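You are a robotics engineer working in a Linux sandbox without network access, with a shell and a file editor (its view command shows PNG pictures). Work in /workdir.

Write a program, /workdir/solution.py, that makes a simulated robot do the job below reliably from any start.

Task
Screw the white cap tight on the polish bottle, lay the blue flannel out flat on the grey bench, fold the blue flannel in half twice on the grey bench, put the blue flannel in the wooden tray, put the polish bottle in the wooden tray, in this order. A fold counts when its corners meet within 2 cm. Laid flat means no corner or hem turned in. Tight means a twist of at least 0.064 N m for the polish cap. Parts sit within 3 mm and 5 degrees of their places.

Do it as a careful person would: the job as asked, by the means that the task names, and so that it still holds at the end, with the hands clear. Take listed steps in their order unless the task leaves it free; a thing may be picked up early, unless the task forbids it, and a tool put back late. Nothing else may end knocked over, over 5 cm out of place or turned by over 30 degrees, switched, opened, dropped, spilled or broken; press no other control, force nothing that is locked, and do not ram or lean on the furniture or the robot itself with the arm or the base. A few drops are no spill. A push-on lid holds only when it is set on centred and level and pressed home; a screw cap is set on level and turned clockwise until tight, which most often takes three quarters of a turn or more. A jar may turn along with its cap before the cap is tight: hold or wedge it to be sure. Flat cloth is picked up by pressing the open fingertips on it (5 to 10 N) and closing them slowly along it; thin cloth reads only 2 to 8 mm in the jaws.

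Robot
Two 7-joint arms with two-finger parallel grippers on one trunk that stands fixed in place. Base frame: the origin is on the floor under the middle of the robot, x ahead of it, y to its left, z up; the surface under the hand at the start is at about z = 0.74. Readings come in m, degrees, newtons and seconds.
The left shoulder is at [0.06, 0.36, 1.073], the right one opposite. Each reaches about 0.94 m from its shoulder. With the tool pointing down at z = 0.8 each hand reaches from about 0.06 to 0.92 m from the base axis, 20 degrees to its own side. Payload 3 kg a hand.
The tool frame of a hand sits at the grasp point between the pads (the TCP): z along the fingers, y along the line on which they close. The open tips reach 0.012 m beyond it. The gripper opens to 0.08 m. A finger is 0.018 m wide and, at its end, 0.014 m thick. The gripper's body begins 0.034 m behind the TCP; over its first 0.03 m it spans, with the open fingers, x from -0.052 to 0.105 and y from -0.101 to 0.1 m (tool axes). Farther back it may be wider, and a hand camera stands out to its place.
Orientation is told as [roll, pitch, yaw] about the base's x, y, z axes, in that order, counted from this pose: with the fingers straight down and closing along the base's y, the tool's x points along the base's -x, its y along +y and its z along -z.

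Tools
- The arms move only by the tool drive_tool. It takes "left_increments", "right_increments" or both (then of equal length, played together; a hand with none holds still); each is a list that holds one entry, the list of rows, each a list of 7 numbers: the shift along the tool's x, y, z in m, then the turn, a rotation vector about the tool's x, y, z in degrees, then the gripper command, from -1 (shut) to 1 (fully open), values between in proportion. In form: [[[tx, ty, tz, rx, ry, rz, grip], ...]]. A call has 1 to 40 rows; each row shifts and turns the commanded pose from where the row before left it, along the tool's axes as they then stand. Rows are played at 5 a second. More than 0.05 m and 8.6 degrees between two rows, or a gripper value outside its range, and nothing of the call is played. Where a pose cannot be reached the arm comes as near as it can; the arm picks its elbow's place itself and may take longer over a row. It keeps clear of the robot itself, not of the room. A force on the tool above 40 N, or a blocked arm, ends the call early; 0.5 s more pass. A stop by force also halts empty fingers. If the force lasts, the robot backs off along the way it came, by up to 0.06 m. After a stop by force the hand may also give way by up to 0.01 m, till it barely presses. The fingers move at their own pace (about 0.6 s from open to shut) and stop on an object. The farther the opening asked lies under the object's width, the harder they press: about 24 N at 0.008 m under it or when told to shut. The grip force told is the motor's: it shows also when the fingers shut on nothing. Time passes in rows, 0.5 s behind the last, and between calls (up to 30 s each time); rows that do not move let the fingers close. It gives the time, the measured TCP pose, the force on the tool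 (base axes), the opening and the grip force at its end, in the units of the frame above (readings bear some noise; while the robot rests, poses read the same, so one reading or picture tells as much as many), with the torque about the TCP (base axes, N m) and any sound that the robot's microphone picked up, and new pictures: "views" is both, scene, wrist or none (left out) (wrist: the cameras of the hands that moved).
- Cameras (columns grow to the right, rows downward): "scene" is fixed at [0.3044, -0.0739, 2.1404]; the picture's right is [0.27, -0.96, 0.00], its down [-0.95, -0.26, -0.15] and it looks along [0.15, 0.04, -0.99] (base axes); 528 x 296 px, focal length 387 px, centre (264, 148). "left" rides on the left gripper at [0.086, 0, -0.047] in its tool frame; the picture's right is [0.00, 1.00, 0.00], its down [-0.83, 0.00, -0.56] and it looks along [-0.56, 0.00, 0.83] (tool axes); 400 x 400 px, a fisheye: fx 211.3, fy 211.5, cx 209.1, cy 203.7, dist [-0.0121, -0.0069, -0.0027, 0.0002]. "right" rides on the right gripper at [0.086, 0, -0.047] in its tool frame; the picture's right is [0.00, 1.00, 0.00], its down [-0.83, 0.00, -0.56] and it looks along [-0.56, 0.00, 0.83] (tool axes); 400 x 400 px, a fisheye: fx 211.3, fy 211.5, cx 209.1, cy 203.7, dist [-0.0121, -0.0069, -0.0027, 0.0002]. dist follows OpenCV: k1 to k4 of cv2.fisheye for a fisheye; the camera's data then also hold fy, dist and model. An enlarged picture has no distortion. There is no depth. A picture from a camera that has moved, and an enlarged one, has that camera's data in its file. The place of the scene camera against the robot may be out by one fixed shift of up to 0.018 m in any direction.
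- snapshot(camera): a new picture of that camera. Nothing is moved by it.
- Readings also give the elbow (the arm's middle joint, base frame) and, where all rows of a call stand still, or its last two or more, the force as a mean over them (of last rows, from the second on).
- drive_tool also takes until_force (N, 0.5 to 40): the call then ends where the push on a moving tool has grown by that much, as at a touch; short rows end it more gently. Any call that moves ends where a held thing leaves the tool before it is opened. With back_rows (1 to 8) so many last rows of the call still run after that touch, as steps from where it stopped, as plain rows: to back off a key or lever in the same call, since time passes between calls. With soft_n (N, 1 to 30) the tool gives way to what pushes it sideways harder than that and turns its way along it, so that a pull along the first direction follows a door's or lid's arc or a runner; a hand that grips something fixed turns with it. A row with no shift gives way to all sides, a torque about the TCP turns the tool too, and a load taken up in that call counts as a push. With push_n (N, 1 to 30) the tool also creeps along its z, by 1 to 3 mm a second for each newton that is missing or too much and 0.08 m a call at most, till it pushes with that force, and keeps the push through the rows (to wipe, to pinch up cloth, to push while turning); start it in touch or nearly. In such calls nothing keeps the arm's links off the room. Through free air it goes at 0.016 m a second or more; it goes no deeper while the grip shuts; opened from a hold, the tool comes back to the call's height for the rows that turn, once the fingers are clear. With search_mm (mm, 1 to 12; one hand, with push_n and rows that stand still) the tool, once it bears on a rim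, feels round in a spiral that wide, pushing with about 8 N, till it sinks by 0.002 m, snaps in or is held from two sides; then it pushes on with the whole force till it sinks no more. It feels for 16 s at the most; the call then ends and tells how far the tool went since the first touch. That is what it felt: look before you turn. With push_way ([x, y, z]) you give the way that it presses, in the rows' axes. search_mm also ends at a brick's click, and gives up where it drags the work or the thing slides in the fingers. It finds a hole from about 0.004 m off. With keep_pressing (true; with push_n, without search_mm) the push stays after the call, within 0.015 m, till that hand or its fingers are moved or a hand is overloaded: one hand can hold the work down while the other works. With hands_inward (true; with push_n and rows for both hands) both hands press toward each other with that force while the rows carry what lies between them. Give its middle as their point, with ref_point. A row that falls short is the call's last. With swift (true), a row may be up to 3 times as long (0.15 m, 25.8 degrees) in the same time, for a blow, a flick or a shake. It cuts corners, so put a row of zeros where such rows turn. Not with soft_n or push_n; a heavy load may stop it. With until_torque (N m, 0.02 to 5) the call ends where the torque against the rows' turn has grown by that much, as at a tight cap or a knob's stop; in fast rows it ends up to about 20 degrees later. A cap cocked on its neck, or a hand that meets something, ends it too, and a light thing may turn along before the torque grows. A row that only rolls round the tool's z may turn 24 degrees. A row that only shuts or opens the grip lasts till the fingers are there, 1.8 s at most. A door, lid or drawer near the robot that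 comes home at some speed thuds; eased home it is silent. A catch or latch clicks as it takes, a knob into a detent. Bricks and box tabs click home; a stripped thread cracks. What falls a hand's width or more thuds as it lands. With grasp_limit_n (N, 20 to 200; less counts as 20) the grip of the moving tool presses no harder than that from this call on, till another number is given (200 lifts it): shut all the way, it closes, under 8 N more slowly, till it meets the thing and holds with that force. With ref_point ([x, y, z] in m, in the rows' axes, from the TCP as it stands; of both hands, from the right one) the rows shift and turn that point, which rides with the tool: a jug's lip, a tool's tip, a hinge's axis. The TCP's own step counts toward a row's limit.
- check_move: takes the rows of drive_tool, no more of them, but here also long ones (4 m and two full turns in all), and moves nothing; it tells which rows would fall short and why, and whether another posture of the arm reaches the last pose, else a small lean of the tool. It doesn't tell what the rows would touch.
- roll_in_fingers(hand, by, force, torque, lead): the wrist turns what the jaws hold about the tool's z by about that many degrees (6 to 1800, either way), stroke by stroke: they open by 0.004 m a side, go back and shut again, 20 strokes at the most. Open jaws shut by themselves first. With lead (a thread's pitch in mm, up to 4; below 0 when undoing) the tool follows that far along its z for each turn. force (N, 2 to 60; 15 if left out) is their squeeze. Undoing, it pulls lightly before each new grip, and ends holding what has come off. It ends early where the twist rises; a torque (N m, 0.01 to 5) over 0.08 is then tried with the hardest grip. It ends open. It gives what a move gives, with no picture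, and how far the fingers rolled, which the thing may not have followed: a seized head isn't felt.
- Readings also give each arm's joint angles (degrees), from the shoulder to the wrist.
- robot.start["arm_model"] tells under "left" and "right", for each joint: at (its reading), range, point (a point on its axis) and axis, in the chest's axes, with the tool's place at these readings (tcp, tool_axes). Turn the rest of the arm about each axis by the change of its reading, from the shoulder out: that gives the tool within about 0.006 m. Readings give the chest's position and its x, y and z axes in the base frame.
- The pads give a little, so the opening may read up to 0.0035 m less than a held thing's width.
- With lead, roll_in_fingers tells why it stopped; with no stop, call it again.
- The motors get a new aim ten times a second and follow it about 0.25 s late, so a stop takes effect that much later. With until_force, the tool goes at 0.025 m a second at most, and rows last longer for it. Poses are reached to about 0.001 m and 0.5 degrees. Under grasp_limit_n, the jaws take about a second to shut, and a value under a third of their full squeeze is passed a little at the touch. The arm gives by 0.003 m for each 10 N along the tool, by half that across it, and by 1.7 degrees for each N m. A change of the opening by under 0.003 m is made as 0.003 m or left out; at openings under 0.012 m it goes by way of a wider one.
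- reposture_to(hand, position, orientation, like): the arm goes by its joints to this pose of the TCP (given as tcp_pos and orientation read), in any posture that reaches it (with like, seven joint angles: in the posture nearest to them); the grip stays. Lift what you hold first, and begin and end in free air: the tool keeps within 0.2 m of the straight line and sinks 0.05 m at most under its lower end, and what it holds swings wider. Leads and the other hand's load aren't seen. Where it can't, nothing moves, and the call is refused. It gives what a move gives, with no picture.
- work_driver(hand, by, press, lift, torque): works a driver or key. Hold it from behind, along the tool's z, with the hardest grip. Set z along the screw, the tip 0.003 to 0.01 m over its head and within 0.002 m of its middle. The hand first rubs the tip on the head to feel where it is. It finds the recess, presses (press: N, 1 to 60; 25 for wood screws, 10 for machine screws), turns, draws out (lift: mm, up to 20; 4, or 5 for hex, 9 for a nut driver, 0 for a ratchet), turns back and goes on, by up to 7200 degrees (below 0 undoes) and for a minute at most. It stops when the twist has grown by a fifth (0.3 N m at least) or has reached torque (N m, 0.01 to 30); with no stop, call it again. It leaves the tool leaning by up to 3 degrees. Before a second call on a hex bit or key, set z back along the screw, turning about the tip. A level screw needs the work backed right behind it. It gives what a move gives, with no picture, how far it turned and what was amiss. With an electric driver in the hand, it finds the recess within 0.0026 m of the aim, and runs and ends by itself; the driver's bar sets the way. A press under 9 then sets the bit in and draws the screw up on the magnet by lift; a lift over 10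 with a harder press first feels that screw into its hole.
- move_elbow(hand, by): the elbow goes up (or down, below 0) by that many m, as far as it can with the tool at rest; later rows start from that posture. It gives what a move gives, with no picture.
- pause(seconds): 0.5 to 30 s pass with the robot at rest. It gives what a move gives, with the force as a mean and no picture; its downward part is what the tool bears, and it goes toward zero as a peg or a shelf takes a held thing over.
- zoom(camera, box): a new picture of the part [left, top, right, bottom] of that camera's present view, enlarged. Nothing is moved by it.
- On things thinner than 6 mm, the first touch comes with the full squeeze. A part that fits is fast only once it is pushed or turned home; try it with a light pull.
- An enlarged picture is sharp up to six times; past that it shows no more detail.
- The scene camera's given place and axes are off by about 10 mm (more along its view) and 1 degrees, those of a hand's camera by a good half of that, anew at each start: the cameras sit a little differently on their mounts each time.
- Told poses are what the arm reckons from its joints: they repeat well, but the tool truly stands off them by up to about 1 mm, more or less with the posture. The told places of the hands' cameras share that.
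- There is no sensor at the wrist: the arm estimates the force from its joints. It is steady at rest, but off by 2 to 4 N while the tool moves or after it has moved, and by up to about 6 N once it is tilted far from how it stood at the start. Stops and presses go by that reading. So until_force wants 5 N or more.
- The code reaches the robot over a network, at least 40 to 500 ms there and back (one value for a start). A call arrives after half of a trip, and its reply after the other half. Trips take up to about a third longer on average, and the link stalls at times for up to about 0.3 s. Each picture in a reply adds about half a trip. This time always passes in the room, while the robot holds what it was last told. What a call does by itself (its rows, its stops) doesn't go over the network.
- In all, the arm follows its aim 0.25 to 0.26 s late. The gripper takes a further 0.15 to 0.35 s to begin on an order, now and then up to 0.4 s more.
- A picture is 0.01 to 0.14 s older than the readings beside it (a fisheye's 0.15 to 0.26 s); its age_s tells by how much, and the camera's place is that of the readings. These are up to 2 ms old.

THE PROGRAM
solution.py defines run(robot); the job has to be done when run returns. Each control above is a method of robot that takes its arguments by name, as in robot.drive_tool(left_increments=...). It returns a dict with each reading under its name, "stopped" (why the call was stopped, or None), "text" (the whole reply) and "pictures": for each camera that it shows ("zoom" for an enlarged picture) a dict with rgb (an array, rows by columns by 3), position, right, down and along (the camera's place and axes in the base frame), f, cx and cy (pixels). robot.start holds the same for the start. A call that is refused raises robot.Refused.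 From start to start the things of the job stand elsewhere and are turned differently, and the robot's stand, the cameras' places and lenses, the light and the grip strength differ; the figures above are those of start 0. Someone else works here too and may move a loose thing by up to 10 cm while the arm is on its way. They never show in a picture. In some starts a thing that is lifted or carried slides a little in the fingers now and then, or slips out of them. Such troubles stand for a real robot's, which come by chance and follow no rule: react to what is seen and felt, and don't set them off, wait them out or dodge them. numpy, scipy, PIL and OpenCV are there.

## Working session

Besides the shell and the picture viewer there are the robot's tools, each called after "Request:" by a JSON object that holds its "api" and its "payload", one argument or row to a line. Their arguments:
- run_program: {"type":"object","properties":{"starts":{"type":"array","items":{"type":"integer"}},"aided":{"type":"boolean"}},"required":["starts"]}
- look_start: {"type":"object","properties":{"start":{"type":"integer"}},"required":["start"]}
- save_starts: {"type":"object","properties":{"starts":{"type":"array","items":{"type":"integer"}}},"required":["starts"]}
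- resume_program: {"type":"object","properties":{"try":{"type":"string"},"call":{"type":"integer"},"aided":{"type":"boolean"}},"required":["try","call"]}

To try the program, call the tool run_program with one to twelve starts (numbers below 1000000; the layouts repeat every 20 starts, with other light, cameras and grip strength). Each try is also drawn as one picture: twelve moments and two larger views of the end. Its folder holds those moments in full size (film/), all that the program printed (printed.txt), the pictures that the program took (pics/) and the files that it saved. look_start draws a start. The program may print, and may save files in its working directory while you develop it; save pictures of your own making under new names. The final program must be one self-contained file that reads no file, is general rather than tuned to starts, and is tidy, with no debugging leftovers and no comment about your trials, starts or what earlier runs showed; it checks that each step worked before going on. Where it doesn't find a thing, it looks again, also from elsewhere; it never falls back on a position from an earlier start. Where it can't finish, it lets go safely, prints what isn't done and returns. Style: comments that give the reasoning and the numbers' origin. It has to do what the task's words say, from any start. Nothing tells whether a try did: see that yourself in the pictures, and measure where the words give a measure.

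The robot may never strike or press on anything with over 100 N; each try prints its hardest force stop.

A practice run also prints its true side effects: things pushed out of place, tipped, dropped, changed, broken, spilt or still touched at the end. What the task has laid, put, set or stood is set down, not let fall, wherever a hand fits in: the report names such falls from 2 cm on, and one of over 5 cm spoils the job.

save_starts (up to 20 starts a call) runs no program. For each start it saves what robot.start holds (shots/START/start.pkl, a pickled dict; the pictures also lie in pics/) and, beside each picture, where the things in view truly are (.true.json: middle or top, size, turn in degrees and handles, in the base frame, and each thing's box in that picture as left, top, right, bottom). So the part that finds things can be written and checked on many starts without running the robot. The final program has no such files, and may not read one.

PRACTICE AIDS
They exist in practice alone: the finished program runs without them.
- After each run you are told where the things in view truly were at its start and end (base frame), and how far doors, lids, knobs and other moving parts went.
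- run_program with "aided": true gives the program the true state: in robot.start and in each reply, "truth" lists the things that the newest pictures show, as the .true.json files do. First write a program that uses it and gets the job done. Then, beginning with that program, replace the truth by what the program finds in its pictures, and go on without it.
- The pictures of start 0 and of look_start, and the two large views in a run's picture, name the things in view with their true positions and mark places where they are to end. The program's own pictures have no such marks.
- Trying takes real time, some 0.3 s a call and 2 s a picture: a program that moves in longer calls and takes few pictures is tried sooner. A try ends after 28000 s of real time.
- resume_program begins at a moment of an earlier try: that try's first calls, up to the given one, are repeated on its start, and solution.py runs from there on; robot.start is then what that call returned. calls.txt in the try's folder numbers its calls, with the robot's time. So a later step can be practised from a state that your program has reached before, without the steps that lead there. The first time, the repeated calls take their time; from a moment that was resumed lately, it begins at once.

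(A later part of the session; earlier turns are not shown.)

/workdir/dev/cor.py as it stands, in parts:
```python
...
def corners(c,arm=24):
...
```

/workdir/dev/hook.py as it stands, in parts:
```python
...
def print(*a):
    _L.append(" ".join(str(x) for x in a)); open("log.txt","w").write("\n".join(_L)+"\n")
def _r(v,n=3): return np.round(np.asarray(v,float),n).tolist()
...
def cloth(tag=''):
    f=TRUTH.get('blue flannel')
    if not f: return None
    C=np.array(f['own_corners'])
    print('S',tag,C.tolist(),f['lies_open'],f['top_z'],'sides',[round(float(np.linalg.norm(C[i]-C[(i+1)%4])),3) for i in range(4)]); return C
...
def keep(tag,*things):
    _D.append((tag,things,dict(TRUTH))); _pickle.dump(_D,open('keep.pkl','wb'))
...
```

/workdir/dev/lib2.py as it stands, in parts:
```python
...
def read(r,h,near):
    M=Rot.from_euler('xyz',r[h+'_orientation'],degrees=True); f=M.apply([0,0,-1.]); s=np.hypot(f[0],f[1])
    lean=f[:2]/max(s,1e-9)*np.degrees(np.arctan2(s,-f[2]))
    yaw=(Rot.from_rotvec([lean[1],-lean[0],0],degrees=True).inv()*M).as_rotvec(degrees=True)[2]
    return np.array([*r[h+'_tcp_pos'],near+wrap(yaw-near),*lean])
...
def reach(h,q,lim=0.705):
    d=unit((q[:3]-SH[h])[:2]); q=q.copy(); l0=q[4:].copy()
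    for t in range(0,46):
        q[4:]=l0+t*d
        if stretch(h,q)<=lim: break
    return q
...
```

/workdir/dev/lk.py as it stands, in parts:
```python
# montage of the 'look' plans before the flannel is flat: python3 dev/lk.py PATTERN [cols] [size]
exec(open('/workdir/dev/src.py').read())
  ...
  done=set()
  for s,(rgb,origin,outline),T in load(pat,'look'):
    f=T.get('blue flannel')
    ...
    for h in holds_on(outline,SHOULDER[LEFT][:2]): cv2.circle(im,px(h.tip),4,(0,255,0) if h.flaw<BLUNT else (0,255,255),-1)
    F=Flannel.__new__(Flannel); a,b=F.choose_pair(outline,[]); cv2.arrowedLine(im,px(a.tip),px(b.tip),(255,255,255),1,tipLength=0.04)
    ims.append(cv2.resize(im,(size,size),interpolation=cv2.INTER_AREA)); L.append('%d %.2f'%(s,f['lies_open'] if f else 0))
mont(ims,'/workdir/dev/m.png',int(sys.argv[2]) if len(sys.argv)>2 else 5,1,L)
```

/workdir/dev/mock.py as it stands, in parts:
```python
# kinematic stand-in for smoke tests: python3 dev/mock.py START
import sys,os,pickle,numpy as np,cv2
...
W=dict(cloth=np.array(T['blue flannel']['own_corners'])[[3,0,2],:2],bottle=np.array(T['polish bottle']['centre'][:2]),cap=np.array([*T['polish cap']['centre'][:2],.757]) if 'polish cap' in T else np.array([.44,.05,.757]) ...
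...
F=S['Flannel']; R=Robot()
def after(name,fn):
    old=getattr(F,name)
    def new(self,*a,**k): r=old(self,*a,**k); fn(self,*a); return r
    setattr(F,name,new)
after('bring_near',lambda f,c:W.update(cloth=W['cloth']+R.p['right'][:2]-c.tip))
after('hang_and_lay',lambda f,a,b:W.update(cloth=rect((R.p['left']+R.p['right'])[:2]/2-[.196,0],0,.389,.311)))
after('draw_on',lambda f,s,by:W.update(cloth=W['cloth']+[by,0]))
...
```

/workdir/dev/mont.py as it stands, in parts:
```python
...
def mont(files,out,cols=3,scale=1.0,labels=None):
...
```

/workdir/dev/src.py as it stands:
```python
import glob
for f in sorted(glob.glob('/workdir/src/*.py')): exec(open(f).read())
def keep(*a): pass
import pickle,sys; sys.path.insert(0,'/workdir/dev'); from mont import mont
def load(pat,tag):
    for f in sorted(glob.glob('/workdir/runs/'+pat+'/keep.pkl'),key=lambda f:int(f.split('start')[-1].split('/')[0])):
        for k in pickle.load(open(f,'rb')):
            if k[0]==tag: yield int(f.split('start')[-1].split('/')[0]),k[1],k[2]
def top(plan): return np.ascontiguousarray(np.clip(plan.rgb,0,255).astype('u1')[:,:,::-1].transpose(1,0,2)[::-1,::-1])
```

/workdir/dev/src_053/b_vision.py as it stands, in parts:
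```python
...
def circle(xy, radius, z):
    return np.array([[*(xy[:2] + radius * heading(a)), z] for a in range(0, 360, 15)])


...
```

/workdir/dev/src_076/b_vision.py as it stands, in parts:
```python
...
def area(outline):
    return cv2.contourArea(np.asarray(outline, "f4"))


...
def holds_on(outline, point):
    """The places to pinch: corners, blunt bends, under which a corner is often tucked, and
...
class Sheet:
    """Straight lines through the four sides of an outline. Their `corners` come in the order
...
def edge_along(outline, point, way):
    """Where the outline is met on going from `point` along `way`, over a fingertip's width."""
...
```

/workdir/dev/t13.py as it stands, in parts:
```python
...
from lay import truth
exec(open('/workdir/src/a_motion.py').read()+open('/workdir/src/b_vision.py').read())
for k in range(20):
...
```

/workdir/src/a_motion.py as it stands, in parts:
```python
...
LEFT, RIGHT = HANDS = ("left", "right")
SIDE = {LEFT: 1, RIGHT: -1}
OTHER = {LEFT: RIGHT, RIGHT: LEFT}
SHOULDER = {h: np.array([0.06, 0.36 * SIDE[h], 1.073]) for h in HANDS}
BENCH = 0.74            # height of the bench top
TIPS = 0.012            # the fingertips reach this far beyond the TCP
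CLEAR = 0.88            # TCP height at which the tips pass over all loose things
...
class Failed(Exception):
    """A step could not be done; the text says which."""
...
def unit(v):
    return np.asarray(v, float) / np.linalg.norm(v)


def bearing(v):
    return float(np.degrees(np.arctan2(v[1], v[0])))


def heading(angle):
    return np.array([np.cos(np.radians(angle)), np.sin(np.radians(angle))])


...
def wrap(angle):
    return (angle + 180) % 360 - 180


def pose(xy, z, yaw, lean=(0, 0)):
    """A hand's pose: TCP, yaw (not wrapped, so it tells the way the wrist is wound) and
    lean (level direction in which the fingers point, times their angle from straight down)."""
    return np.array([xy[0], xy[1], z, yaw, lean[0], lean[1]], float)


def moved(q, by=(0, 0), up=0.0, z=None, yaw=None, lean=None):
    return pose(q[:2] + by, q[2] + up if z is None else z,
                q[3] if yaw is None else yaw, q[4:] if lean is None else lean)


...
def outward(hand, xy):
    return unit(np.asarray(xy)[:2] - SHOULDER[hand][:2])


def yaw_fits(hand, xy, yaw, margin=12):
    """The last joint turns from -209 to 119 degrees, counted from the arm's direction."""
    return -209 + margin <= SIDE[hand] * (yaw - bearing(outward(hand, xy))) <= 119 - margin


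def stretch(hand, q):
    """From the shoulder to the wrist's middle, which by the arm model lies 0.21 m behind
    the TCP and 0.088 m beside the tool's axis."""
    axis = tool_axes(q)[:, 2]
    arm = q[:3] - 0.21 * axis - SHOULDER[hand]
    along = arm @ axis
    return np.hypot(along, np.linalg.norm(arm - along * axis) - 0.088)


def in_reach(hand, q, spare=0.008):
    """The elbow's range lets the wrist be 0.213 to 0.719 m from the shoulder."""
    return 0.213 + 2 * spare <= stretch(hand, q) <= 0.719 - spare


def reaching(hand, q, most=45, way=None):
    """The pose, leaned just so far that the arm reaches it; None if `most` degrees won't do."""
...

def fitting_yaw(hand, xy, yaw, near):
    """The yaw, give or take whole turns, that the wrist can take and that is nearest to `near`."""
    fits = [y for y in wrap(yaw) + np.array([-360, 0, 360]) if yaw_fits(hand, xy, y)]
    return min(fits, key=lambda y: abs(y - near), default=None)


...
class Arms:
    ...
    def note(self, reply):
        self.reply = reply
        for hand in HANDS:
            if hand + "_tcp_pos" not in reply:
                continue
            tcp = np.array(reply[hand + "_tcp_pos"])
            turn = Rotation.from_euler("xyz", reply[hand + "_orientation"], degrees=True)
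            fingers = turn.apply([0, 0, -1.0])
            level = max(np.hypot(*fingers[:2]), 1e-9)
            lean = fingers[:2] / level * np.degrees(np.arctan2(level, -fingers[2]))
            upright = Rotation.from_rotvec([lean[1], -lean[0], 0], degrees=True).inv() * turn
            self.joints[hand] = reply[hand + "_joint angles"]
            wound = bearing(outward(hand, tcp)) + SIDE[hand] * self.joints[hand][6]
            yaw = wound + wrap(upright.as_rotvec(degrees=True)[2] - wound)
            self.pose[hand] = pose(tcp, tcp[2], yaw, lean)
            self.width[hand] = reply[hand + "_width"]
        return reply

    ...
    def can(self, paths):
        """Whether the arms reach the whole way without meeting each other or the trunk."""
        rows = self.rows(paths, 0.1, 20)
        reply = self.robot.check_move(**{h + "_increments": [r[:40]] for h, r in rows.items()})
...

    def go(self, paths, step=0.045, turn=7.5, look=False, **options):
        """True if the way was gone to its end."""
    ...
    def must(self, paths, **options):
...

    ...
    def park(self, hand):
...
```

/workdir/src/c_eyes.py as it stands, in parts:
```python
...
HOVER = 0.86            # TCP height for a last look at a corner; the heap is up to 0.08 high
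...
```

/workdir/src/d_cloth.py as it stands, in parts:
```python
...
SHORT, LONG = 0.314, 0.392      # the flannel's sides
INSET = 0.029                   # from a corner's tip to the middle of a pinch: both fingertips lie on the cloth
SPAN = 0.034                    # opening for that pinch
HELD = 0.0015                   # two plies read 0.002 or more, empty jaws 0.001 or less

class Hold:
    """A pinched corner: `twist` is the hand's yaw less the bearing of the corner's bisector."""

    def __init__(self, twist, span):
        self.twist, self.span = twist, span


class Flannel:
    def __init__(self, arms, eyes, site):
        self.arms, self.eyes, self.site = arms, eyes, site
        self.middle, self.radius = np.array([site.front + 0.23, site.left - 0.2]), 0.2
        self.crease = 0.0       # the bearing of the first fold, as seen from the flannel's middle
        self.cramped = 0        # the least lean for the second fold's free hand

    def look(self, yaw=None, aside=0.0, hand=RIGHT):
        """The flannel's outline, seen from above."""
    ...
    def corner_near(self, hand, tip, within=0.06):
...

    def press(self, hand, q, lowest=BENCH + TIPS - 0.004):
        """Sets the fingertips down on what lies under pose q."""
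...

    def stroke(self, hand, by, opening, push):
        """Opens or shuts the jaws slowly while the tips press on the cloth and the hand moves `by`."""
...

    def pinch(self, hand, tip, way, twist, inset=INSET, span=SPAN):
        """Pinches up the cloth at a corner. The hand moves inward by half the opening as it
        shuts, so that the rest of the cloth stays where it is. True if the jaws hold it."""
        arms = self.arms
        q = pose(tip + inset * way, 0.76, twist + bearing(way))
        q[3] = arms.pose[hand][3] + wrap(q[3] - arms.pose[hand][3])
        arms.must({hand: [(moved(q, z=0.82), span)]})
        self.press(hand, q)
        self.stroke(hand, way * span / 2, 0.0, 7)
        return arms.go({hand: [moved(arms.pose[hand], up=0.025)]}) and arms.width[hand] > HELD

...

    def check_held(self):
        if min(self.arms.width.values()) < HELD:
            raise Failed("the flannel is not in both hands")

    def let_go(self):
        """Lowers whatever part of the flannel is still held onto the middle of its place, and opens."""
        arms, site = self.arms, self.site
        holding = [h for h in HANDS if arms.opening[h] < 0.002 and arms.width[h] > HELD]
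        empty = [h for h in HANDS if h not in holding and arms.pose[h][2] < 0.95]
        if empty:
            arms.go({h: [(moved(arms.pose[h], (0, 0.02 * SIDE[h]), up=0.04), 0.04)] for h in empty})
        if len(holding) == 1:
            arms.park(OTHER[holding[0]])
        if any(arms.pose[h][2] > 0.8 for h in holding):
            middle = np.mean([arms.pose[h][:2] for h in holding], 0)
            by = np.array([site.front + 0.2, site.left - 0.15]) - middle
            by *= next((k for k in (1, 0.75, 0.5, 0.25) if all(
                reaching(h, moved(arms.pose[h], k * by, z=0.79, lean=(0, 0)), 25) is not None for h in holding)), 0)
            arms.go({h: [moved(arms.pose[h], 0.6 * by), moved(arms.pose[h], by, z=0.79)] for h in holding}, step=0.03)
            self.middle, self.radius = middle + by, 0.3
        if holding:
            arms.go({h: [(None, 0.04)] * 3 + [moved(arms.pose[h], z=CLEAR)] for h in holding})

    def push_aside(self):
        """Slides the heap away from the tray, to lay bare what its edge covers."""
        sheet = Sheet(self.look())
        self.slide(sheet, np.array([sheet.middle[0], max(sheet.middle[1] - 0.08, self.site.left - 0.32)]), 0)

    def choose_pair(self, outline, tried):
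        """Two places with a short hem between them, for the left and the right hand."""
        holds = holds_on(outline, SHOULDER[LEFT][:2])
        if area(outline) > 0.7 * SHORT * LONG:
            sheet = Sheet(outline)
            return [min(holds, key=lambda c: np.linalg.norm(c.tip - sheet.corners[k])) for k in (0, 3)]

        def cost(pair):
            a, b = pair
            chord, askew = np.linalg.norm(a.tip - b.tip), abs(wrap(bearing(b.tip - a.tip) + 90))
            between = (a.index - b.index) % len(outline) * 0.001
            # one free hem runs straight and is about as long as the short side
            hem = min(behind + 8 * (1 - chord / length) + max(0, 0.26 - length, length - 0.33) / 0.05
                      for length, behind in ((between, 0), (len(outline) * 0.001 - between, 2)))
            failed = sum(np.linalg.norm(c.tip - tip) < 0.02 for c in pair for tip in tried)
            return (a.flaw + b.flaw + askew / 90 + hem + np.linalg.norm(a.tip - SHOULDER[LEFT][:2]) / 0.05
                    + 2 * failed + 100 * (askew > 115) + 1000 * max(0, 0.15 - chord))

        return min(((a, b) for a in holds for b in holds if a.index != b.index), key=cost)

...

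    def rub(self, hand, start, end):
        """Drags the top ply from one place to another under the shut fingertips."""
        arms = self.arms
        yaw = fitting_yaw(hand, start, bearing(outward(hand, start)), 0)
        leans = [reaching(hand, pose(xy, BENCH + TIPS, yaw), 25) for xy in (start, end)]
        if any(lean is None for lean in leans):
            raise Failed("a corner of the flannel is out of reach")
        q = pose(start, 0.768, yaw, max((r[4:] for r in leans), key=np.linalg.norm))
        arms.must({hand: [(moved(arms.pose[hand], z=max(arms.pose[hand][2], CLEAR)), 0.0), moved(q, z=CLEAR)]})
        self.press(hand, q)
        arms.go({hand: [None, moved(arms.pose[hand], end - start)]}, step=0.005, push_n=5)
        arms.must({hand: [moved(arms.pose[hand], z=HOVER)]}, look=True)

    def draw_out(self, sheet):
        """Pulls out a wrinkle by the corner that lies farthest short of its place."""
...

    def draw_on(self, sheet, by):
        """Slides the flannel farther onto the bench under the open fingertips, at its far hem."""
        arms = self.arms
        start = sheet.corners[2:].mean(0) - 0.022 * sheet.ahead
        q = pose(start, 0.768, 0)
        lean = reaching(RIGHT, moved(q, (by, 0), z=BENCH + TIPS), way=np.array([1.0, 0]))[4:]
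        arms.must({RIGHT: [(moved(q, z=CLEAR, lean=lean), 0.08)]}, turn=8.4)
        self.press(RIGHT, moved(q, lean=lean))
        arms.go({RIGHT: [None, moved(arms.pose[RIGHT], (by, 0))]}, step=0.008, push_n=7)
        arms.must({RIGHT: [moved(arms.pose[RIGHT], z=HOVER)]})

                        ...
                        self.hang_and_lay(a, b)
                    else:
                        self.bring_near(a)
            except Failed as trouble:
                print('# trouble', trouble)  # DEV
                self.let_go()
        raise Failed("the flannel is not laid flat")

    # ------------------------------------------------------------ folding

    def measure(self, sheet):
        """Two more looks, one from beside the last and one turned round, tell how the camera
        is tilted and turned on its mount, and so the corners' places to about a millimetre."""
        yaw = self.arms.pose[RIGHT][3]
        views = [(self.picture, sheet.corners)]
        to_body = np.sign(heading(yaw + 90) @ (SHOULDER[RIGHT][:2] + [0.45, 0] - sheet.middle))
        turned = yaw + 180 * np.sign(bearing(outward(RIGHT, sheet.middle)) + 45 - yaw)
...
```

```bash
cd /workdir; cat > /tmp/ch.py <<'EOF'
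exec(open('/workdir/dev/src.py').read())
D=pickle.load(open('/tmp/looks.pkl','rb'))
def shading(rgb,origin,outline):
    level=np.log(cv2.GaussianBlur(rgb.astype('f4').mean(2),(0,0),1.0)+8)
    t=np.roll(outline,-4,0)-np.roll(outline,4,0); t/=np.linalg.norm(t,axis=1)[:,None]; n=np.c_[t[:,1],-t[:,0]]
    def at(im,ds):
        p=((outline[None]+np.array(ds)[:,None,None]*1e-3*n[None]-origin)*1000-0.5).astype('f4')
        return cv2.remap(im,p[...,0],p[...,1],cv2.INTER_LINEAR,borderMode=cv2.BORDER_REPLICATE)
    shade=at(level,[14,16,18]).mean(0)-at(level,[4,5,6]).mean(0)
    g=np.hypot(*np.gradient(cv2.GaussianBlur(level,(0,0),1.5)))
    return shade,at(g,[-7,-10,-13,-16]).max(0)
def new(rgb,origin,outline,P):
    holds=holds_on(outline,SHOULDER[LEFT][:2]); n=len(outline)
    if area(outline)>0.7*SHORT*LONG:
        sheet=Sheet(outline); return [min(holds,key=lambda c:np.linalg.norm(c.tip-sheet.corners[k])) for k in (0,3)]
    shade,rough=shading(rgb,origin,outline)
    for c in holds:
        sides=[(c.index+s*np.arange(8,45))%n for s in(-1,1)]
        c.doubt=np.clip(c.flaw+P['im']*(np.clip(min(shade[i].mean() for i in sides),0,.2)/0.14+0.66*np.log(np.clip(max(np.percentile(rough[i[8:]],90) for i in sides),.008,.08)/0.01)),P['lo'],P['hi'])
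    def cost(p):
        a,b=p; chord=np.linalg.norm(a.tip-b.tip); arc=(a.index-b.index)%n*0.001; askew=wrap(bearing(b.tip-a.tip)+90)
        return (P['wa']*a.doubt+b.doubt+P['st']*(1-chord/arc)+max(0,0.26-arc,arc-P['mx'])/0.05+max(0,askew-90,-askew)/30+np.linalg.norm(a.tip-SHOULDER[LEFT][:2])*P['r']+100*(not -60<askew<150)+1000*max(0,0.16-chord))
    return min(((a,b) for a in holds for b in holds if a.index!=b.index),key=cost)
def old(rgb,origin,outline,P): return Flannel.__new__(Flannel).choose_pair(outline,[])
def grade(pair,C):
    e=[np.linalg.norm(C[:,:2]-c.tip,axis=1) for c in pair]; k=[x.argmin() for x in e]; t=[x.min()<0.03 for x in e]
    if all(t): return {0:'same',2:'diag'}.get((k[0]-k[1])%4,'S' if {k[0],k[1]} in({0,1},{2,3}) else 'L')
    return 'a' if t[0] else 'b' if t[1] else '-'
first=[];later=[];seen=set()
for d in D:
    if d[0][:3]<'026' or d[5]>0.7 or d[0][:3] in('035','036','037','038','039') or '041'<=d[0][:3]<'060' or '062'<=d[0][:3]<'076' or d[0][:3]>'076': continue
    C=d[4]; dd=np.linalg.norm(C[:,None,:2]-C[None,:,:2],axis=-1)+np.eye(4)
    if dd.min()<0.03 and Sheet(d[3]).dent<0.015: continue
    (later if d[0] in seen else first).append(d); seen.add(d[0])
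P0=dict(im=1,lo=1,hi=4,wa=1.5,st=8,mx=0.41,r=5)
if __name__=='__main__':
  import collections
  for nm,f,P in [('old',old,{})]+[(str(k),new,dict(P0,**k)) for k in ({},dict(r=20),dict(r=12),dict(r=12,im=0,hi=3,lo=0),dict(r=12,wa=1),dict(r=12,mx=.33),dict(r=12,st=16),dict(r=20,wa=1,mx=.33))]:
    print(nm,*[sorted(collections.Counter(grade(f(*d[1:4],P),d[4]) for d in S).items()) for S in (first,later)],sep='\n   ')
EOF
python3 /tmp/ch.py
```

```text
old
   [('S', 61), ('b', 16)]
   [('-', 10), ('L', 9), ('S', 56), ('a', 9), ('b', 23), ('diag', 4)]
{}
   [('-', 3), ('S', 61), ('b', 12), ('diag', 1)]
   [('-', 10), ('L', 6), ('S', 51), ('a', 17), ('b', 24), ('diag', 3)]
{'r': 20}
   [('-', 3), ('S', 61), ('b', 13)]
   [('-', 11), ('L', 4), ('S', 55), ('a', 14), ('b', 23), ('diag', 4)]
{'r': 12}
   [('-', 3), ('S', 61), ('b', 12), ('diag', 1)]
   [('-', 10), ('L', 4), ('S', 54), ('a', 15), ('b', 24), ('diag', 4)]
{'r': 12, 'im': 0, 'hi': 3, 'lo': 0}
   [('-', 2), ('S', 61), ('b', 14)]
   [('-', 12), ('L', 4), ('S', 52), ('a', 13), ('b', 23), ('diag', 7)]
{'r': 12, 'wa': 1}
   [('-', 3), ('S', 61), ('b', 13)]
   [('-', 11), ('L', 4), ('S', 52), ('a', 15), ('b', 24), ('diag', 5)]
{'r': 12, 'mx': 0.33}
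   [('-', 3), ('S', 61), ('b', 13)]
   [('-', 11), ('L', 4), ('S', 54), ('a', 15), ('b', 23), ('diag', 4)]
{'r': 12, 'st': 16}
   [('-', 3), ('S', 57), ('a', 3), ('b', 14)]
   [('-', 13), ('L', 3), ('S', 54), ('a', 14), ('b', 23), ('diag', 4)]
{'r': 20, 'wa': 1, 'mx': 0.33}
   [('-', 3), ('S', 61), ('b', 13)]
   [('-', 13), ('L', 4), ('S', 55), ('a', 14), ('b', 21), ('diag', 4)]
```

```bash
cd /workdir; cat > /tmp/ch2.py <<'EOF'
__name__='x'; exec(open('/tmp/ch.py').read())
ims=[];L=[];size=230
S=[d for d in later if grade(new(*d[1:4],dict(P0,r=8)),d[4]) not in 'SL' or grade(new(*d[1:4],dict(P0,r=8,im=0,hi=3,lo=0)),d[4]) not in 'SL']
print(len(S))
for name,rgb,origin,outline,C,lo in S[-56:]:
    im=np.ascontiguousarray(rgb[:,:,::-1]); c=(outline.max(0)+outline.min(0))/2; o=c-0.24
    im=cv2.warpAffine(im,np.c_[np.eye(2),(origin-o)*1000],(480,480)); im=np.clip(im*1.3,0,255).astype('u1')
    im=np.ascontiguousarray(im.transpose(1,0,2)[::-1,::-1]); px=lambda p:(int(480-(p[1]-o[1])*1000),int(480-(p[0]-o[0])*1000))
    for i,p in enumerate(C): cv2.circle(im,px(p),9,(0,0,255),2); cv2.putText(im,str(i),tuple(np.add(px(p),(8,-8)).tolist()),0,0.8,(0,0,255),2)
    for P,col,w in ((dict(P0,r=8),(255,255,255),5),(dict(P0,r=8,im=0,hi=3,lo=0),(0,160,0),2)):
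        a,b=new(rgb,origin,outline,P); cv2.arrowedLine(im,px(a.tip),px(b.tip),col,w,tipLength=0.06)
    ims.append(cv2.resize(im,(size,size),interpolation=cv2.INTER_AREA)); L.append('%s %.2f'%(name[:3]+name[9:],lo))
mont(ims,'/workdir/dev/m.png',8,1,L)
EOF
python3 /tmp/ch2.py
```

```text
56
```

View /workdir/dev/m.png

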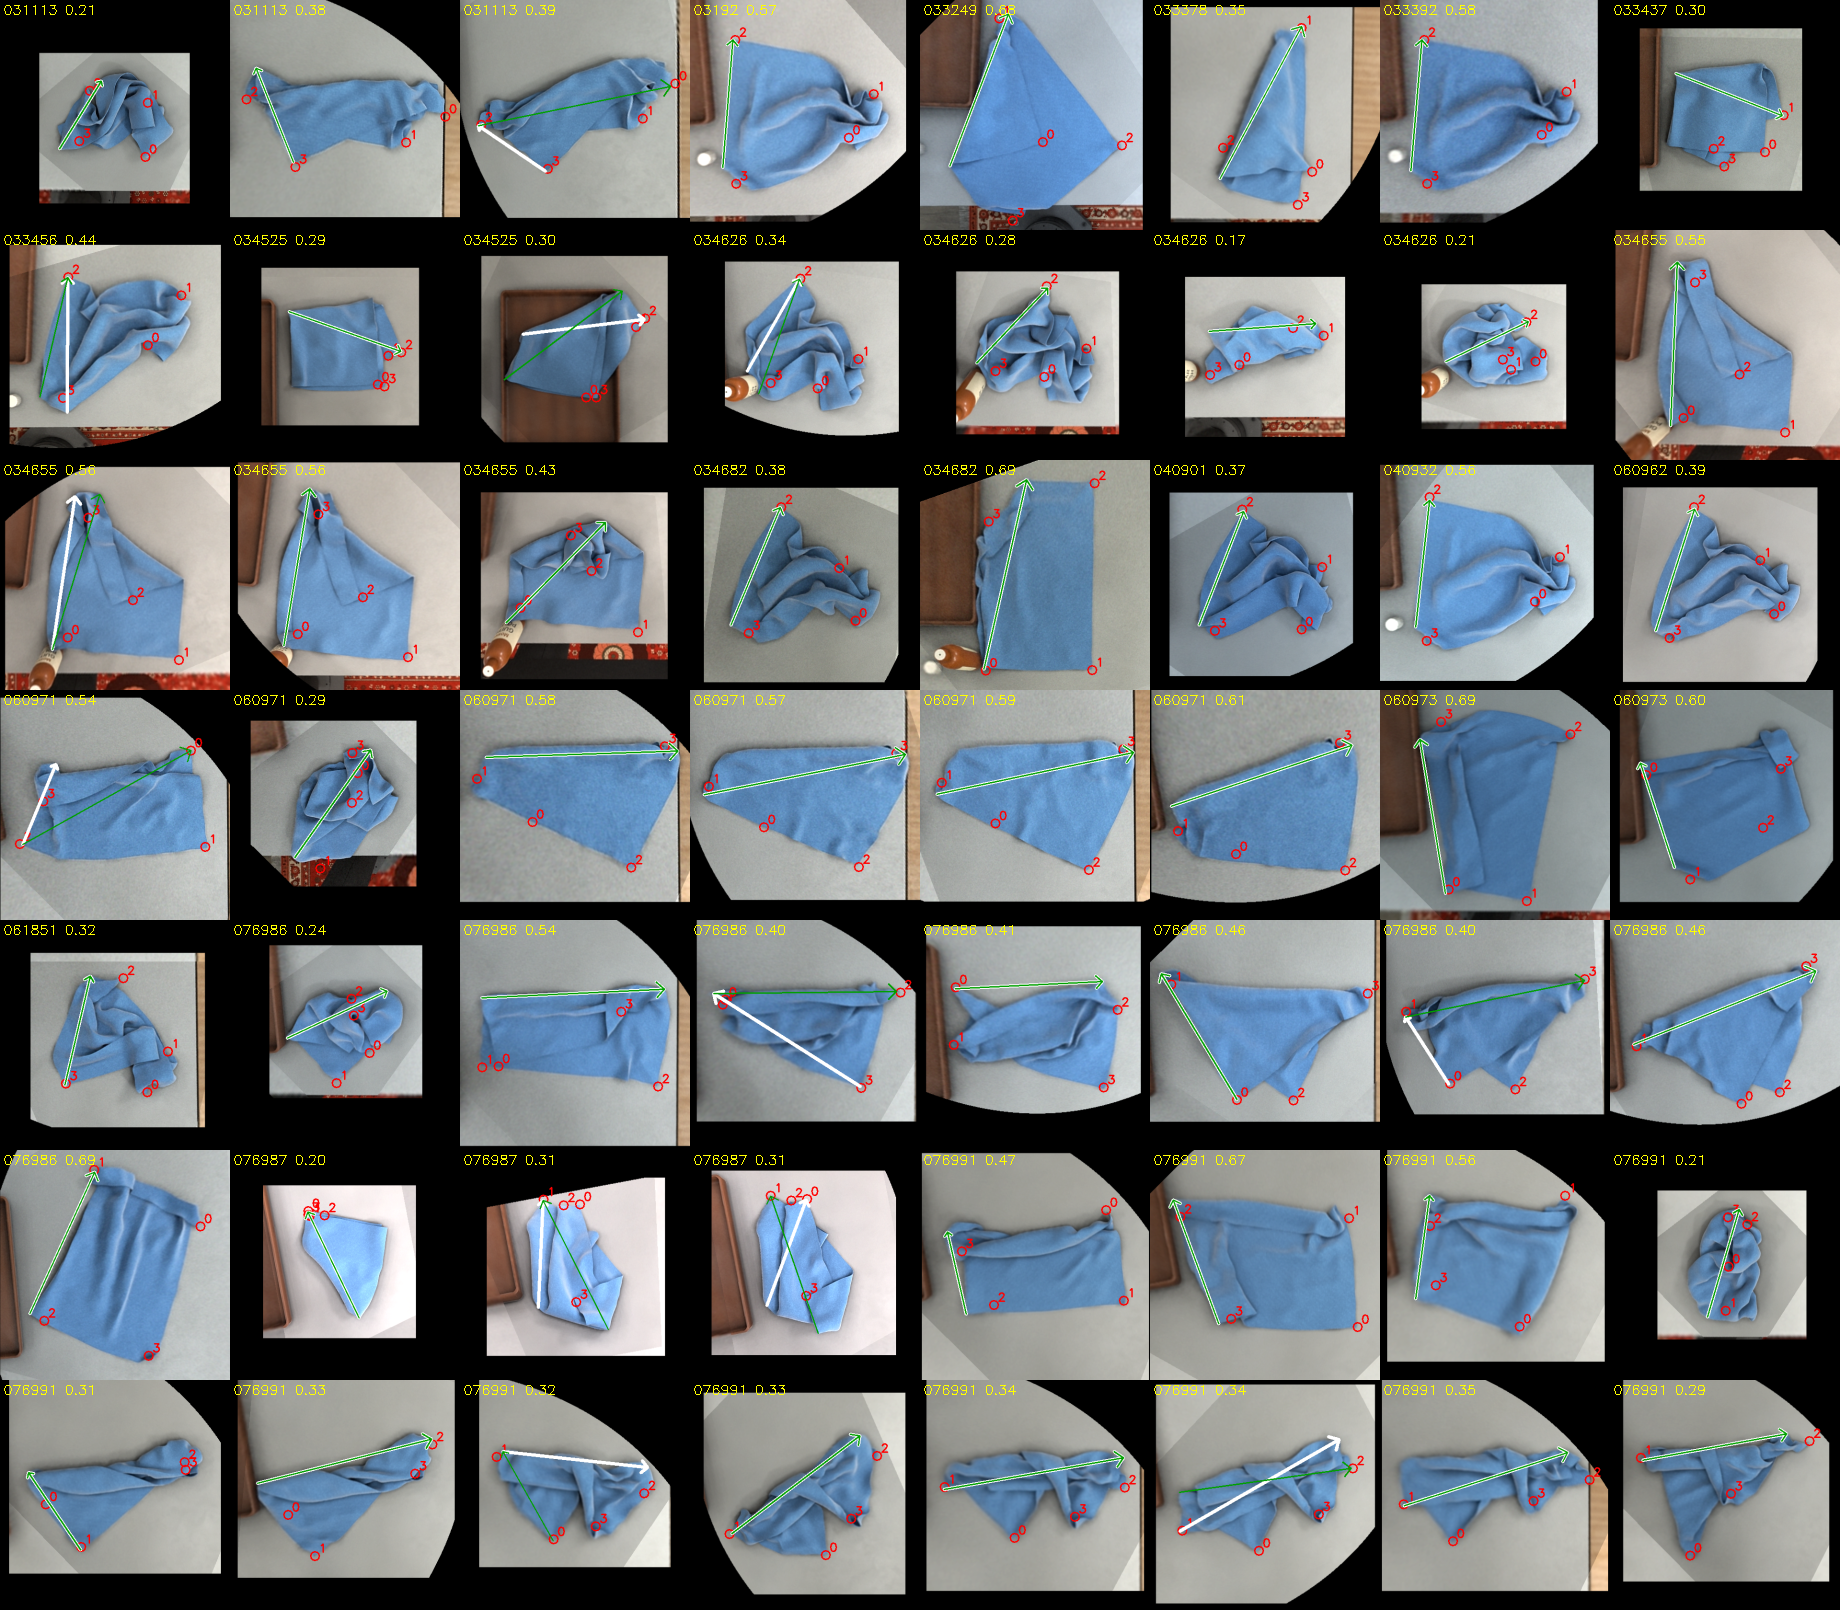

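```bash
cd /workdir; python3 - <<'EOF'
D='src/d_cloth.py'; A='src/a_motion.py'
def sub(f,a,b):
    s=open(f).read(); assert s.count(a)==1,(f,a,s.count(a)); open(f,'w').write(s.replace(a,b))
def between(f,a,b,new):
    s=open(f).read(); i=s.index(a); j=s.index(b,i); open(f,'w').write(s[:i]+new+s[j:])
between(A,"def yaw_fits(","def stretch(",'''def within_wrist(hand, xy, yaw, margin=12):
    """The nearest yaw that the last joint allows. It turns from -209 to 119 degrees, counted
    from the arm's direction."""
    middle = bearing(outward(hand, xy)) - 45 * SIDE[hand]
    return min(max(yaw, middle - 164 + margin), middle + 164 - margin)


def yaw_fits(hand, xy, yaw, margin=12):
    return within_wrist(hand, xy, yaw, margin) == yaw


''')
between(A,"def fitting_yaw(","# -----","")
sub(D,"fitting_yaw(hand, start, bearing(outward(hand, start)), 0)","bearing(outward(hand, start))")
between(D,"class Hold:","class Flannel:","")
sub(D,"        self.crease = 0.0 ","        self.laid_by = []       # where the hands last let go of it after it had hung\n        self.crease = 0.0 ")
between(D,"    def pinch(","    def check_held(",'''    def pinch(self, hand, corner, yaw):
        """Pinches up the cloth at a corner. The hand moves inward by half the opening as it
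        shuts, so that the rest of the cloth stays where it is. True if the jaws hold it."""
        arms = self.arms
        q = pose(corner.tip + INSET * corner.way, 0.76, yaw)
        arms.must({hand: [(moved(q, z=0.82), SPAN)]})
        self.press(hand, q)
        self.stroke(hand, corner.way * SPAN / 2, 0.0, 7)
        return arms.go({hand: [moved(arms.pose[hand], up=0.025)]}) and arms.width[hand] > HELD

    def way_over(self, hand, corner, twist, wound):
        yaw = within_wrist(hand, corner.tip, unwrapped(bearing(corner.way), wound) + twist, 18)
        above = pose(corner.tip + INSET * corner.way, HOVER, yaw)
        here = self.arms.pose[hand]
        return [(moved(here, z=max(here[2], HOVER)), SPAN), moved(above, z=max(HOVER, min(here[2], 0.95))), above]

    def take(self, hand, corner, twists, wound):
        """Tries to pinch a corner with each twist in turn, looking closely before each try. A twist
        is the hand's yaw less the bearing of the corner's bisector, which is counted from near
        `wound`. Cloth buckles more readily one way than the other. Returns the twist that took."""
        for twist in twists:
            path = self.way_over(hand, corner, twist, wound)
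            if not self.arms.can({hand: path}):
                continue
            self.arms.must({hand: path}, look=True)
            corner = self.corner_near(hand, corner.tip)
            if corner is None:
                return None
            print('take', hand, twist, _r(corner.tip), _r(corner.way), corner.flaw); cloth()  # DEV
            yaw = self.way_over(hand, corner, twist, wound)[-1][3]
            if self.pinch(hand, corner, yaw):
                return yaw - unwrapped(bearing(corner.way), wound)
        return None

    def unpinch(self, hand, twist):
        """Sets a pinch down and undoes it: the opening fingertips spread the cloth out again."""
        arms = self.arms
        way = heading(arms.pose[hand][3] - twist)
        # coming down inward turns the dangling tip outward, so that it isn't tucked under
        here = moved(arms.pose[hand], way * 0.02, z=BENCH + TIPS + 0.004)
        arms.must({hand: [here]}, step=0.005)
        arms.go({hand: [moved(here, z=BENCH + TIPS - 0.004)]}, step=0.002, until_force=5)
        self.stroke(hand, -way * (SPAN / 2 + 0.026), SPAN, 5)
        arms.must({hand: [moved(arms.pose[hand], up=0.04)]})

''')
between(D,"    def let_go(self):","    def push_aside(",'''    def let_go(self):
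        """Lays whatever part of the flannel is still held down along its place, and opens."""
        arms, site = self.arms, self.site
        holding = [h for h in HANDS if arms.opening[h] < 0.002 and arms.width[h] > HELD]
        empty = [h for h in HANDS if h not in holding and arms.pose[h][2] < 0.95]
        if empty:
            arms.go({h: [(moved(arms.pose[h], (0, 0.02 * SIDE[h]), up=0.04), 0.04)] for h in empty})
        if len(holding) == 1:
            arms.park(OTHER[holding[0]])
        if any(arms.pose[h][2] > 0.87 for h in holding):
            middle = np.mean([arms.pose[h][:2] for h in holding], 0)
            by = np.array([site.front + 0.42, site.left - 0.17]) - middle
            by *= next((k for k in np.linspace(1, 0.1, 10) if all(
                reaching(h, moved(arms.pose[h], k * by, z=0.78, lean=(0, 0)), 20) is not None for h in holding)), 0)
            arms.go({h: [moved(arms.pose[h], 0.25 * by, z=min(arms.pose[h][2], 1.0)),
                         moved(arms.pose[h], by, z=0.79, lean=(0, 0))] for h in holding}, step=0.03)
            self.middle, self.radius = middle + by / 2, 0.3
            self.laid_by = [arms.pose[h][:2] for h in holding]
        if holding:
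            arms.go({h: [moved(arms.pose[h], z=min(arms.pose[h][2], 0.785))] for h in holding}, step=0.02)
            arms.go({h: [(None, 0.04)] * 3 + [moved(arms.pose[h], (0, 0.02 * SIDE[h]), z=CLEAR)] for h in holding})

''')
between(D,"    def choose_pair(","    def rub(",'''    def choose_pair(self, outline, tried, brought):
        """Two places for the left and the right hand, with a hem between them that has the cloth
        on its near or right side. What hung lowest is a true corner, and the hem that hangs from
        a true corner leads to the next one, so that each round comes nearer to a good pair.
        `brought` is the last pair's places if the left one has just been brought into reach."""
        holds = holds_on(outline, SHOULDER[LEFT][:2])
        if area(outline) > 0.7 * SHORT * LONG and not brought:
            sheet = Sheet(outline)
            return [min(holds, key=lambda c: np.linalg.norm(c.tip - sheet.corners[k])) for k in (0, 3)]

        def cost(pair):
            a, b = pair
            chord, askew = np.linalg.norm(a.tip - b.tip), wrap(bearing(b.tip - a.tip) + 90)
            hem = (a.index - b.index) % len(outline) * 0.001
            far = np.linalg.norm(a.tip - SHOULDER[LEFT][:2])
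            if brought:
                place = np.linalg.norm(a.tip - brought[0]) / 0.01 + min(np.linalg.norm(b.tip - brought[1]) / 0.03, 3)
            elif self.laid_by:
                place = a.tip[0] / 0.05 + far / 0.15 + 10 * (a.tip[0] > self.laid_by[0][0] - 0.09)
            else:
                place = far / 0.06
            failed = sum(np.linalg.norm(c.tip - tip) < 0.02 for c in pair for tip in tried)
            # one free hem runs straight and is as long as a side
            return (1.5 * a.flaw + b.flaw + 8 * (1 - chord / hem) + max(0, 0.26 - hem, hem - 0.41) / 0.05 + place
                    + 2 * failed + max(0, askew - 90, -askew) / 40 + 100 * (not -60 < askew < 160)
                    + 1000 * max(0, 0.14 - chord))

        return min(((a, b) for a in holds for b in holds if a.index != b.index), key=cost)

    def bring_near(self, corner, other):
        """The right hand drags a corner to where the left one reaches it, and no farther to the
        right than the other corner. Returns its new place."""
        arms, site = self.arms, self.site
        twist = self.take(RIGHT, corner, (90, 0, 90), bearing(outward(RIGHT, corner.tip)))
        if twist is None:
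            raise Failed("a corner of the flannel cannot be pinched")
        here = arms.pose[RIGHT]
        goal = np.array([site.front + 0.09, site.left - 0.04])
        for xy in np.linspace(here[:2], goal, 20):
            if np.linalg.norm(xy - SHOULDER[LEFT][:2]) < 0.73 and xy[1] > other.tip[1] - 0.05:
                break
        arms.must({RIGHT: [moved(here, z=0.79), pose(xy, 0.79, here[3])]}, step=0.03)
        self.unpinch(RIGHT, twist)
        return xy - INSET * heading(here[3] - twist)

    def take_pair(self, a, b):
        """The left hand pinches corner a and the right one b. Returns their twists."""
        arms = self.arms
        askew = wrap(bearing(b.tip - a.tip) + 90)
        twist = self.take(RIGHT, b, (0, -90, 0), askew + 135)
        if twist is None:
            raise Failed("a corner of the flannel cannot be pinched")
        # neighbouring corners buckle crosswise to each other
        twists = (-90, 0, -90) if twist > -45 else (0, -90, 0)
        here = arms.pose[RIGHT]
        xy, radius = here[:2], max(np.linalg.norm(here[:2] - a.tip), 0.24)
        # the right hand swings round corner a till its arm leaves room for the left one
        for shift in (0, 0.04, 0.04, 0.05, 0.06, 0.06, 0.06, 0.06, 0.06):
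            aside = unit(unit(xy - a.tip) + [0, -1.5])
            xy = xy + shift * aside
            xy = a.tip + unit(xy - a.tip) * min(np.linalg.norm(xy - a.tip), radius + 0.02)
            arms.must({RIGHT: [pose(xy, 0.80, within_wrist(RIGHT, xy, here[3], 40), -30 * aside)]}, step=0.025)
            path = self.way_over(LEFT, a, twists[0], askew - 135)
            if arms.can({LEFT: path + [moved(path[-1], 0.03 * a.way + 0.015 * aside, z=0.76)]}):
                break
        twists = {RIGHT: twist, LEFT: self.take(LEFT, a, twists, askew - 135)}
        if twists[LEFT] is None:
            arms.park(LEFT)
            arms.must({RIGHT: [moved(here, z=0.79)]}, step=0.025)
            self.unpinch(RIGHT, twist)
            raise Failed("a corner of the flannel cannot be pinched")
        return twists

    def hang_and_lay(self, twists):
        """Hangs the flannel out taut before the bench, and draws it on over the front edge, which
        combs it flat."""
        arms, site = self.arms, self.site
        # Up and round until the hands stand side by side, leaning apart so that the arms keep clear.
        start = dict(arms.pose)
        middle, gap = (start[LEFT] + start[RIGHT])[:2] / 2, (start[LEFT] - start[RIGHT])[:2]
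        yaw = {h: -135 * SIDE[h] + twists[h] for h in HANDS}
        hang = np.array([max(site.front - 0.02, 0.25), site.left - SHORT / 2])
        paths = {h: [] for h in HANDS}
        for share, z, lean in [(0, 0.82, 15), (0.15, 0.95, 22), (0.55, 1.08, 22), (1, 1.13, 10)]:
            across = heading(bearing(gap) + min(1, 1.6 * share) * wrap(90 - bearing(gap)))
            apart = np.linalg.norm(gap) + share * max(0, 0.23 - np.linalg.norm(gap))
            for h in HANDS:
                paths[h].append(pose(middle + share * (hang - middle) + SIDE[h] * across * apart / 2, z,
                                     start[h][3] + share * (yaw[h] - start[h][3]),
                                     -SIDE[h] * unit(across + [0, 1.5]) * (lean if share or h == LEFT else 28)))
        arms.must(paths, step=0.035)
        arms.go({RIGHT: [moved(arms.pose[RIGHT], (0, arms.pose[LEFT][1] - 0.37 - arms.pose[RIGHT][1]))]},
                step=0.004, until_force=6)
        self.check_held()
        apart = arms.pose[LEFT][1] - arms.pose[RIGHT][1] - 0.004
        depth = LONG if apart < 0.295 else SHORT
        print('apart', apart, arms.width)  # DEV
        y = {LEFT: site.left - 0.035, RIGHT: site.left - 0.035 - apart}
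        end = site.front + 0.02 + depth - 0.035
        while reaching(LEFT, pose((end + 0.015, y[LEFT]), 0.755, 0), 17) is None:
            end -= 0.005
        x = hang[0]
        way = [(x, BENCH + depth - 0.03), (x, BENCH + depth - 0.14), (x + 0.08, BENCH + depth - 0.21),
               (end - 0.04, 0.788), (end, 0.777)]
        # close to the trunk the fingers point back, or the elbows would have to fold too far
        paths = {h: [pose((x, y[h]), z, yaw[h], (-np.clip((0.35 - x) * 220, 0, 22), 0)) for x, z in way]
                 for h in HANDS}
        lean = reaching(LEFT, pose((end + 0.015, y[LEFT]), 0.755, 0), 17)[4:]
        paths[LEFT][-2:] = [moved(q, lean=lean) for q in paths[LEFT][-2:]]
        arms.must(paths, step=0.03)
        self.middle, self.radius = np.array([end - depth / 2 + 0.03, (y[LEFT] + y[RIGHT]) / 2]), 0.27
        self.laid_by = [arms.pose[h][:2] for h in HANDS]
        for hand in HANDS:
            self.unpinch(hand, twists[hand])

''')
between(D,"    def draw_on(","    # ------------------------------------------------------------ folding",'''    def draw_on(self, outline, by):
        """Slides the flannel farther onto the bench under the open fingertips, at its far hem."""
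        arms = self.arms
        far = outline[outline[:, 0] > outline[:, 0].max() - 0.04]
        start = edge_along(outline, np.array([self.site.front + 0.1, far[:, 1].mean()]), np.array([1.0, 0])) - [0.022, 0]
        q = pose(start, 0.768, 0)
        end = reaching(RIGHT, moved(q, (by, 0), z=BENCH + TIPS), way=np.array([1.0, 0]))
        if end is None:
            raise Failed("the flannel's far hem is out of reach")
        arms.must({RIGHT: [(moved(q, z=CLEAR, lean=end[4:]), 0.08)]}, turn=8.4)
        self.press(RIGHT, moved(q, lean=end[4:]))
        arms.go({RIGHT: [None, moved(arms.pose[RIGHT], (by, 0))]}, step=0.008, push_n=7)
        arms.must({RIGHT: [moved(arms.pose[RIGHT], z=HOVER)]})
        self.laid_by = [xy + [by, 0] for xy in self.laid_by]

    def spread(self, tries=18):
        """Lays the flannel flat with its long sides pointing away. Returns it as a Sheet."""
        front = self.site.front
        mended, tried, brought, drawn = 0, [], None, False
        for _ in range(tries):
            outline = self.look()
            cloth('look')  # DEV
            sheet = Sheet(outline)
            print('# sheet', _r([sheet.length, sheet.width, sheet.dent]), _r(sheet.gaps), _r(sheet.points, 0), _r(sheet.corners))  # DEV
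            # a corner that has only slid inward keeps its point; one that is turned in is cut off straight
            tucked = np.any((sheet.gaps > 0.011) & (sheet.points > 148)) or sheet.gaps.max() > 0.03
            slack = np.array([LONG - sheet.length, SHORT - sheet.width])
            whole = not tucked and -0.012 < slack.min() and slack.max() < 0.035 and sheet.dent < 0.015
            overhangs = self.laid_by and not drawn and outline[:, 0].min() < front + 0.012
            short_of = front + 0.015 + LONG - sheet.corners[2:, 0].min() if abs(slack[1]) < 0.02 else 0.06
            try:
                if overhangs and short_of > 0.008:
                    drawn = True
                    self.draw_on(outline, min(short_of + 0.005, 0.22))
                elif whole and slack.max() < 0.01 and sheet.dent < 0.01 and sheet.gaps.max() < (0.018 if mended else 0.014):
                    return sheet
                elif whole and mended < 2:
                    mended += 1
                    self.draw_out(sheet)
                else:
                    a, b = self.choose_pair(outline, tried, brought)
                    keep('pair', a.tip, b.tip)  # DEV
                    handy = in_reach(LEFT, pose(a.tip + (INSET + SPAN / 2) * a.way, 0.752, 0))
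                    tried += [a.tip, b.tip]
                    if handy and (brought or a.tip[1] > b.tip[1] - 0.1):
                        mended, brought, drawn = 0, None, False
                        self.hang_and_lay(self.take_pair(a, b))
                        tried = []
                    else:
                        brought = self.bring_near(a, b), b.tip
                        tried = tried[:-2]
            except Failed as trouble:
                print('# trouble', trouble)  # DEV
                brought = None
                self.let_go()
        raise Failed("the flannel is not laid flat")

''')
sub(A,"def pose(xy, z, yaw",'''def unwrapped(angle, near):
    return near + wrap(angle - near)


def pose(xy, z, yaw''')
sub(A,"wound + wrap(upright.as_rotvec(degrees=True)[2] - wound)","unwrapped(upright.as_rotvec(degrees=True)[2], wound)")
sub('dev/mock.py',"lambda f,c:W.update(cloth=W['cloth']+R.p['right'][:2]-c.tip)","lambda f,c,o:W.update(cloth=W['cloth']+R.p['right'][:2]-c.tip)")
sub('dev/mock.py',"after('hang_and_lay',lambda f,a,b:","after('hang_and_lay',lambda f,a:")
s=open('dev/lk.py').read()
s=s.replace("for s,(rgb,origin,outline),T in load(pat,'look'):","for s,(rgb,origin,outline),T,pair in looks(pat):").replace("F=Flannel.__new__(Flannel); a,b=F.choose_pair(outline,[]); cv2.arrowedLine(im,px(a.tip),px(b.tip),(255,255,255),1,tipLength=0.04)","if pair: cv2.arrowedLine(im,px(pair[0]),px(pair[1]),(255,255,255),2,tipLength=0.04)")
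s=s.replace("ims=[];L=[]","""def looks(pat):
    for f in sorted(glob.glob('/workdir/runs/'+pat+'/keep.pkl'),key=lambda f:int(f.split('start')[-1].split('/')[0])):
        K=pickle.load(open(f,'rb'))+[('',)]
        for k,n in zip(K,K[1:]):
            if k[0]=='look': yield int(f.split('start')[-1].split('/')[0]),k[1],k[2],n[1] if n[0]=='pair' else None
ims=[];L=[]""",1)
open('dev/lk.py','w').write(s)
EOF
sh dev/mk.sh; for s in 0 2 6 11 12 13 16; do python3 dev/mock.py $s FAILED Not '# trouble' apart | head -8; done
```

```text
0 t=400
apart 0.3660000000000008 {'left': 0.007, 'right': 0.007}
2 t=423
apart 0.36599999999999966 {'left': 0.007, 'right': 0.007}
6 t=438
apart 0.36599999999999794 {'left': 0.007, 'right': 0.007}
11 t=417
apart 0.36600000000000027 {'left': 0.007, 'right': 0.007}
12 t=424
apart 0.365999999999999 {'left': 0.007, 'right': 0.007}
13 t=382
apart 0.36599999999999955 {'left': 0.007, 'right': 0.007}
16 t=469
FAILED the flannel is not laid flat
Not done: lay the flannel flat; fold the flannel twice; put the flannel in the tray; put the bottle in the tray
```

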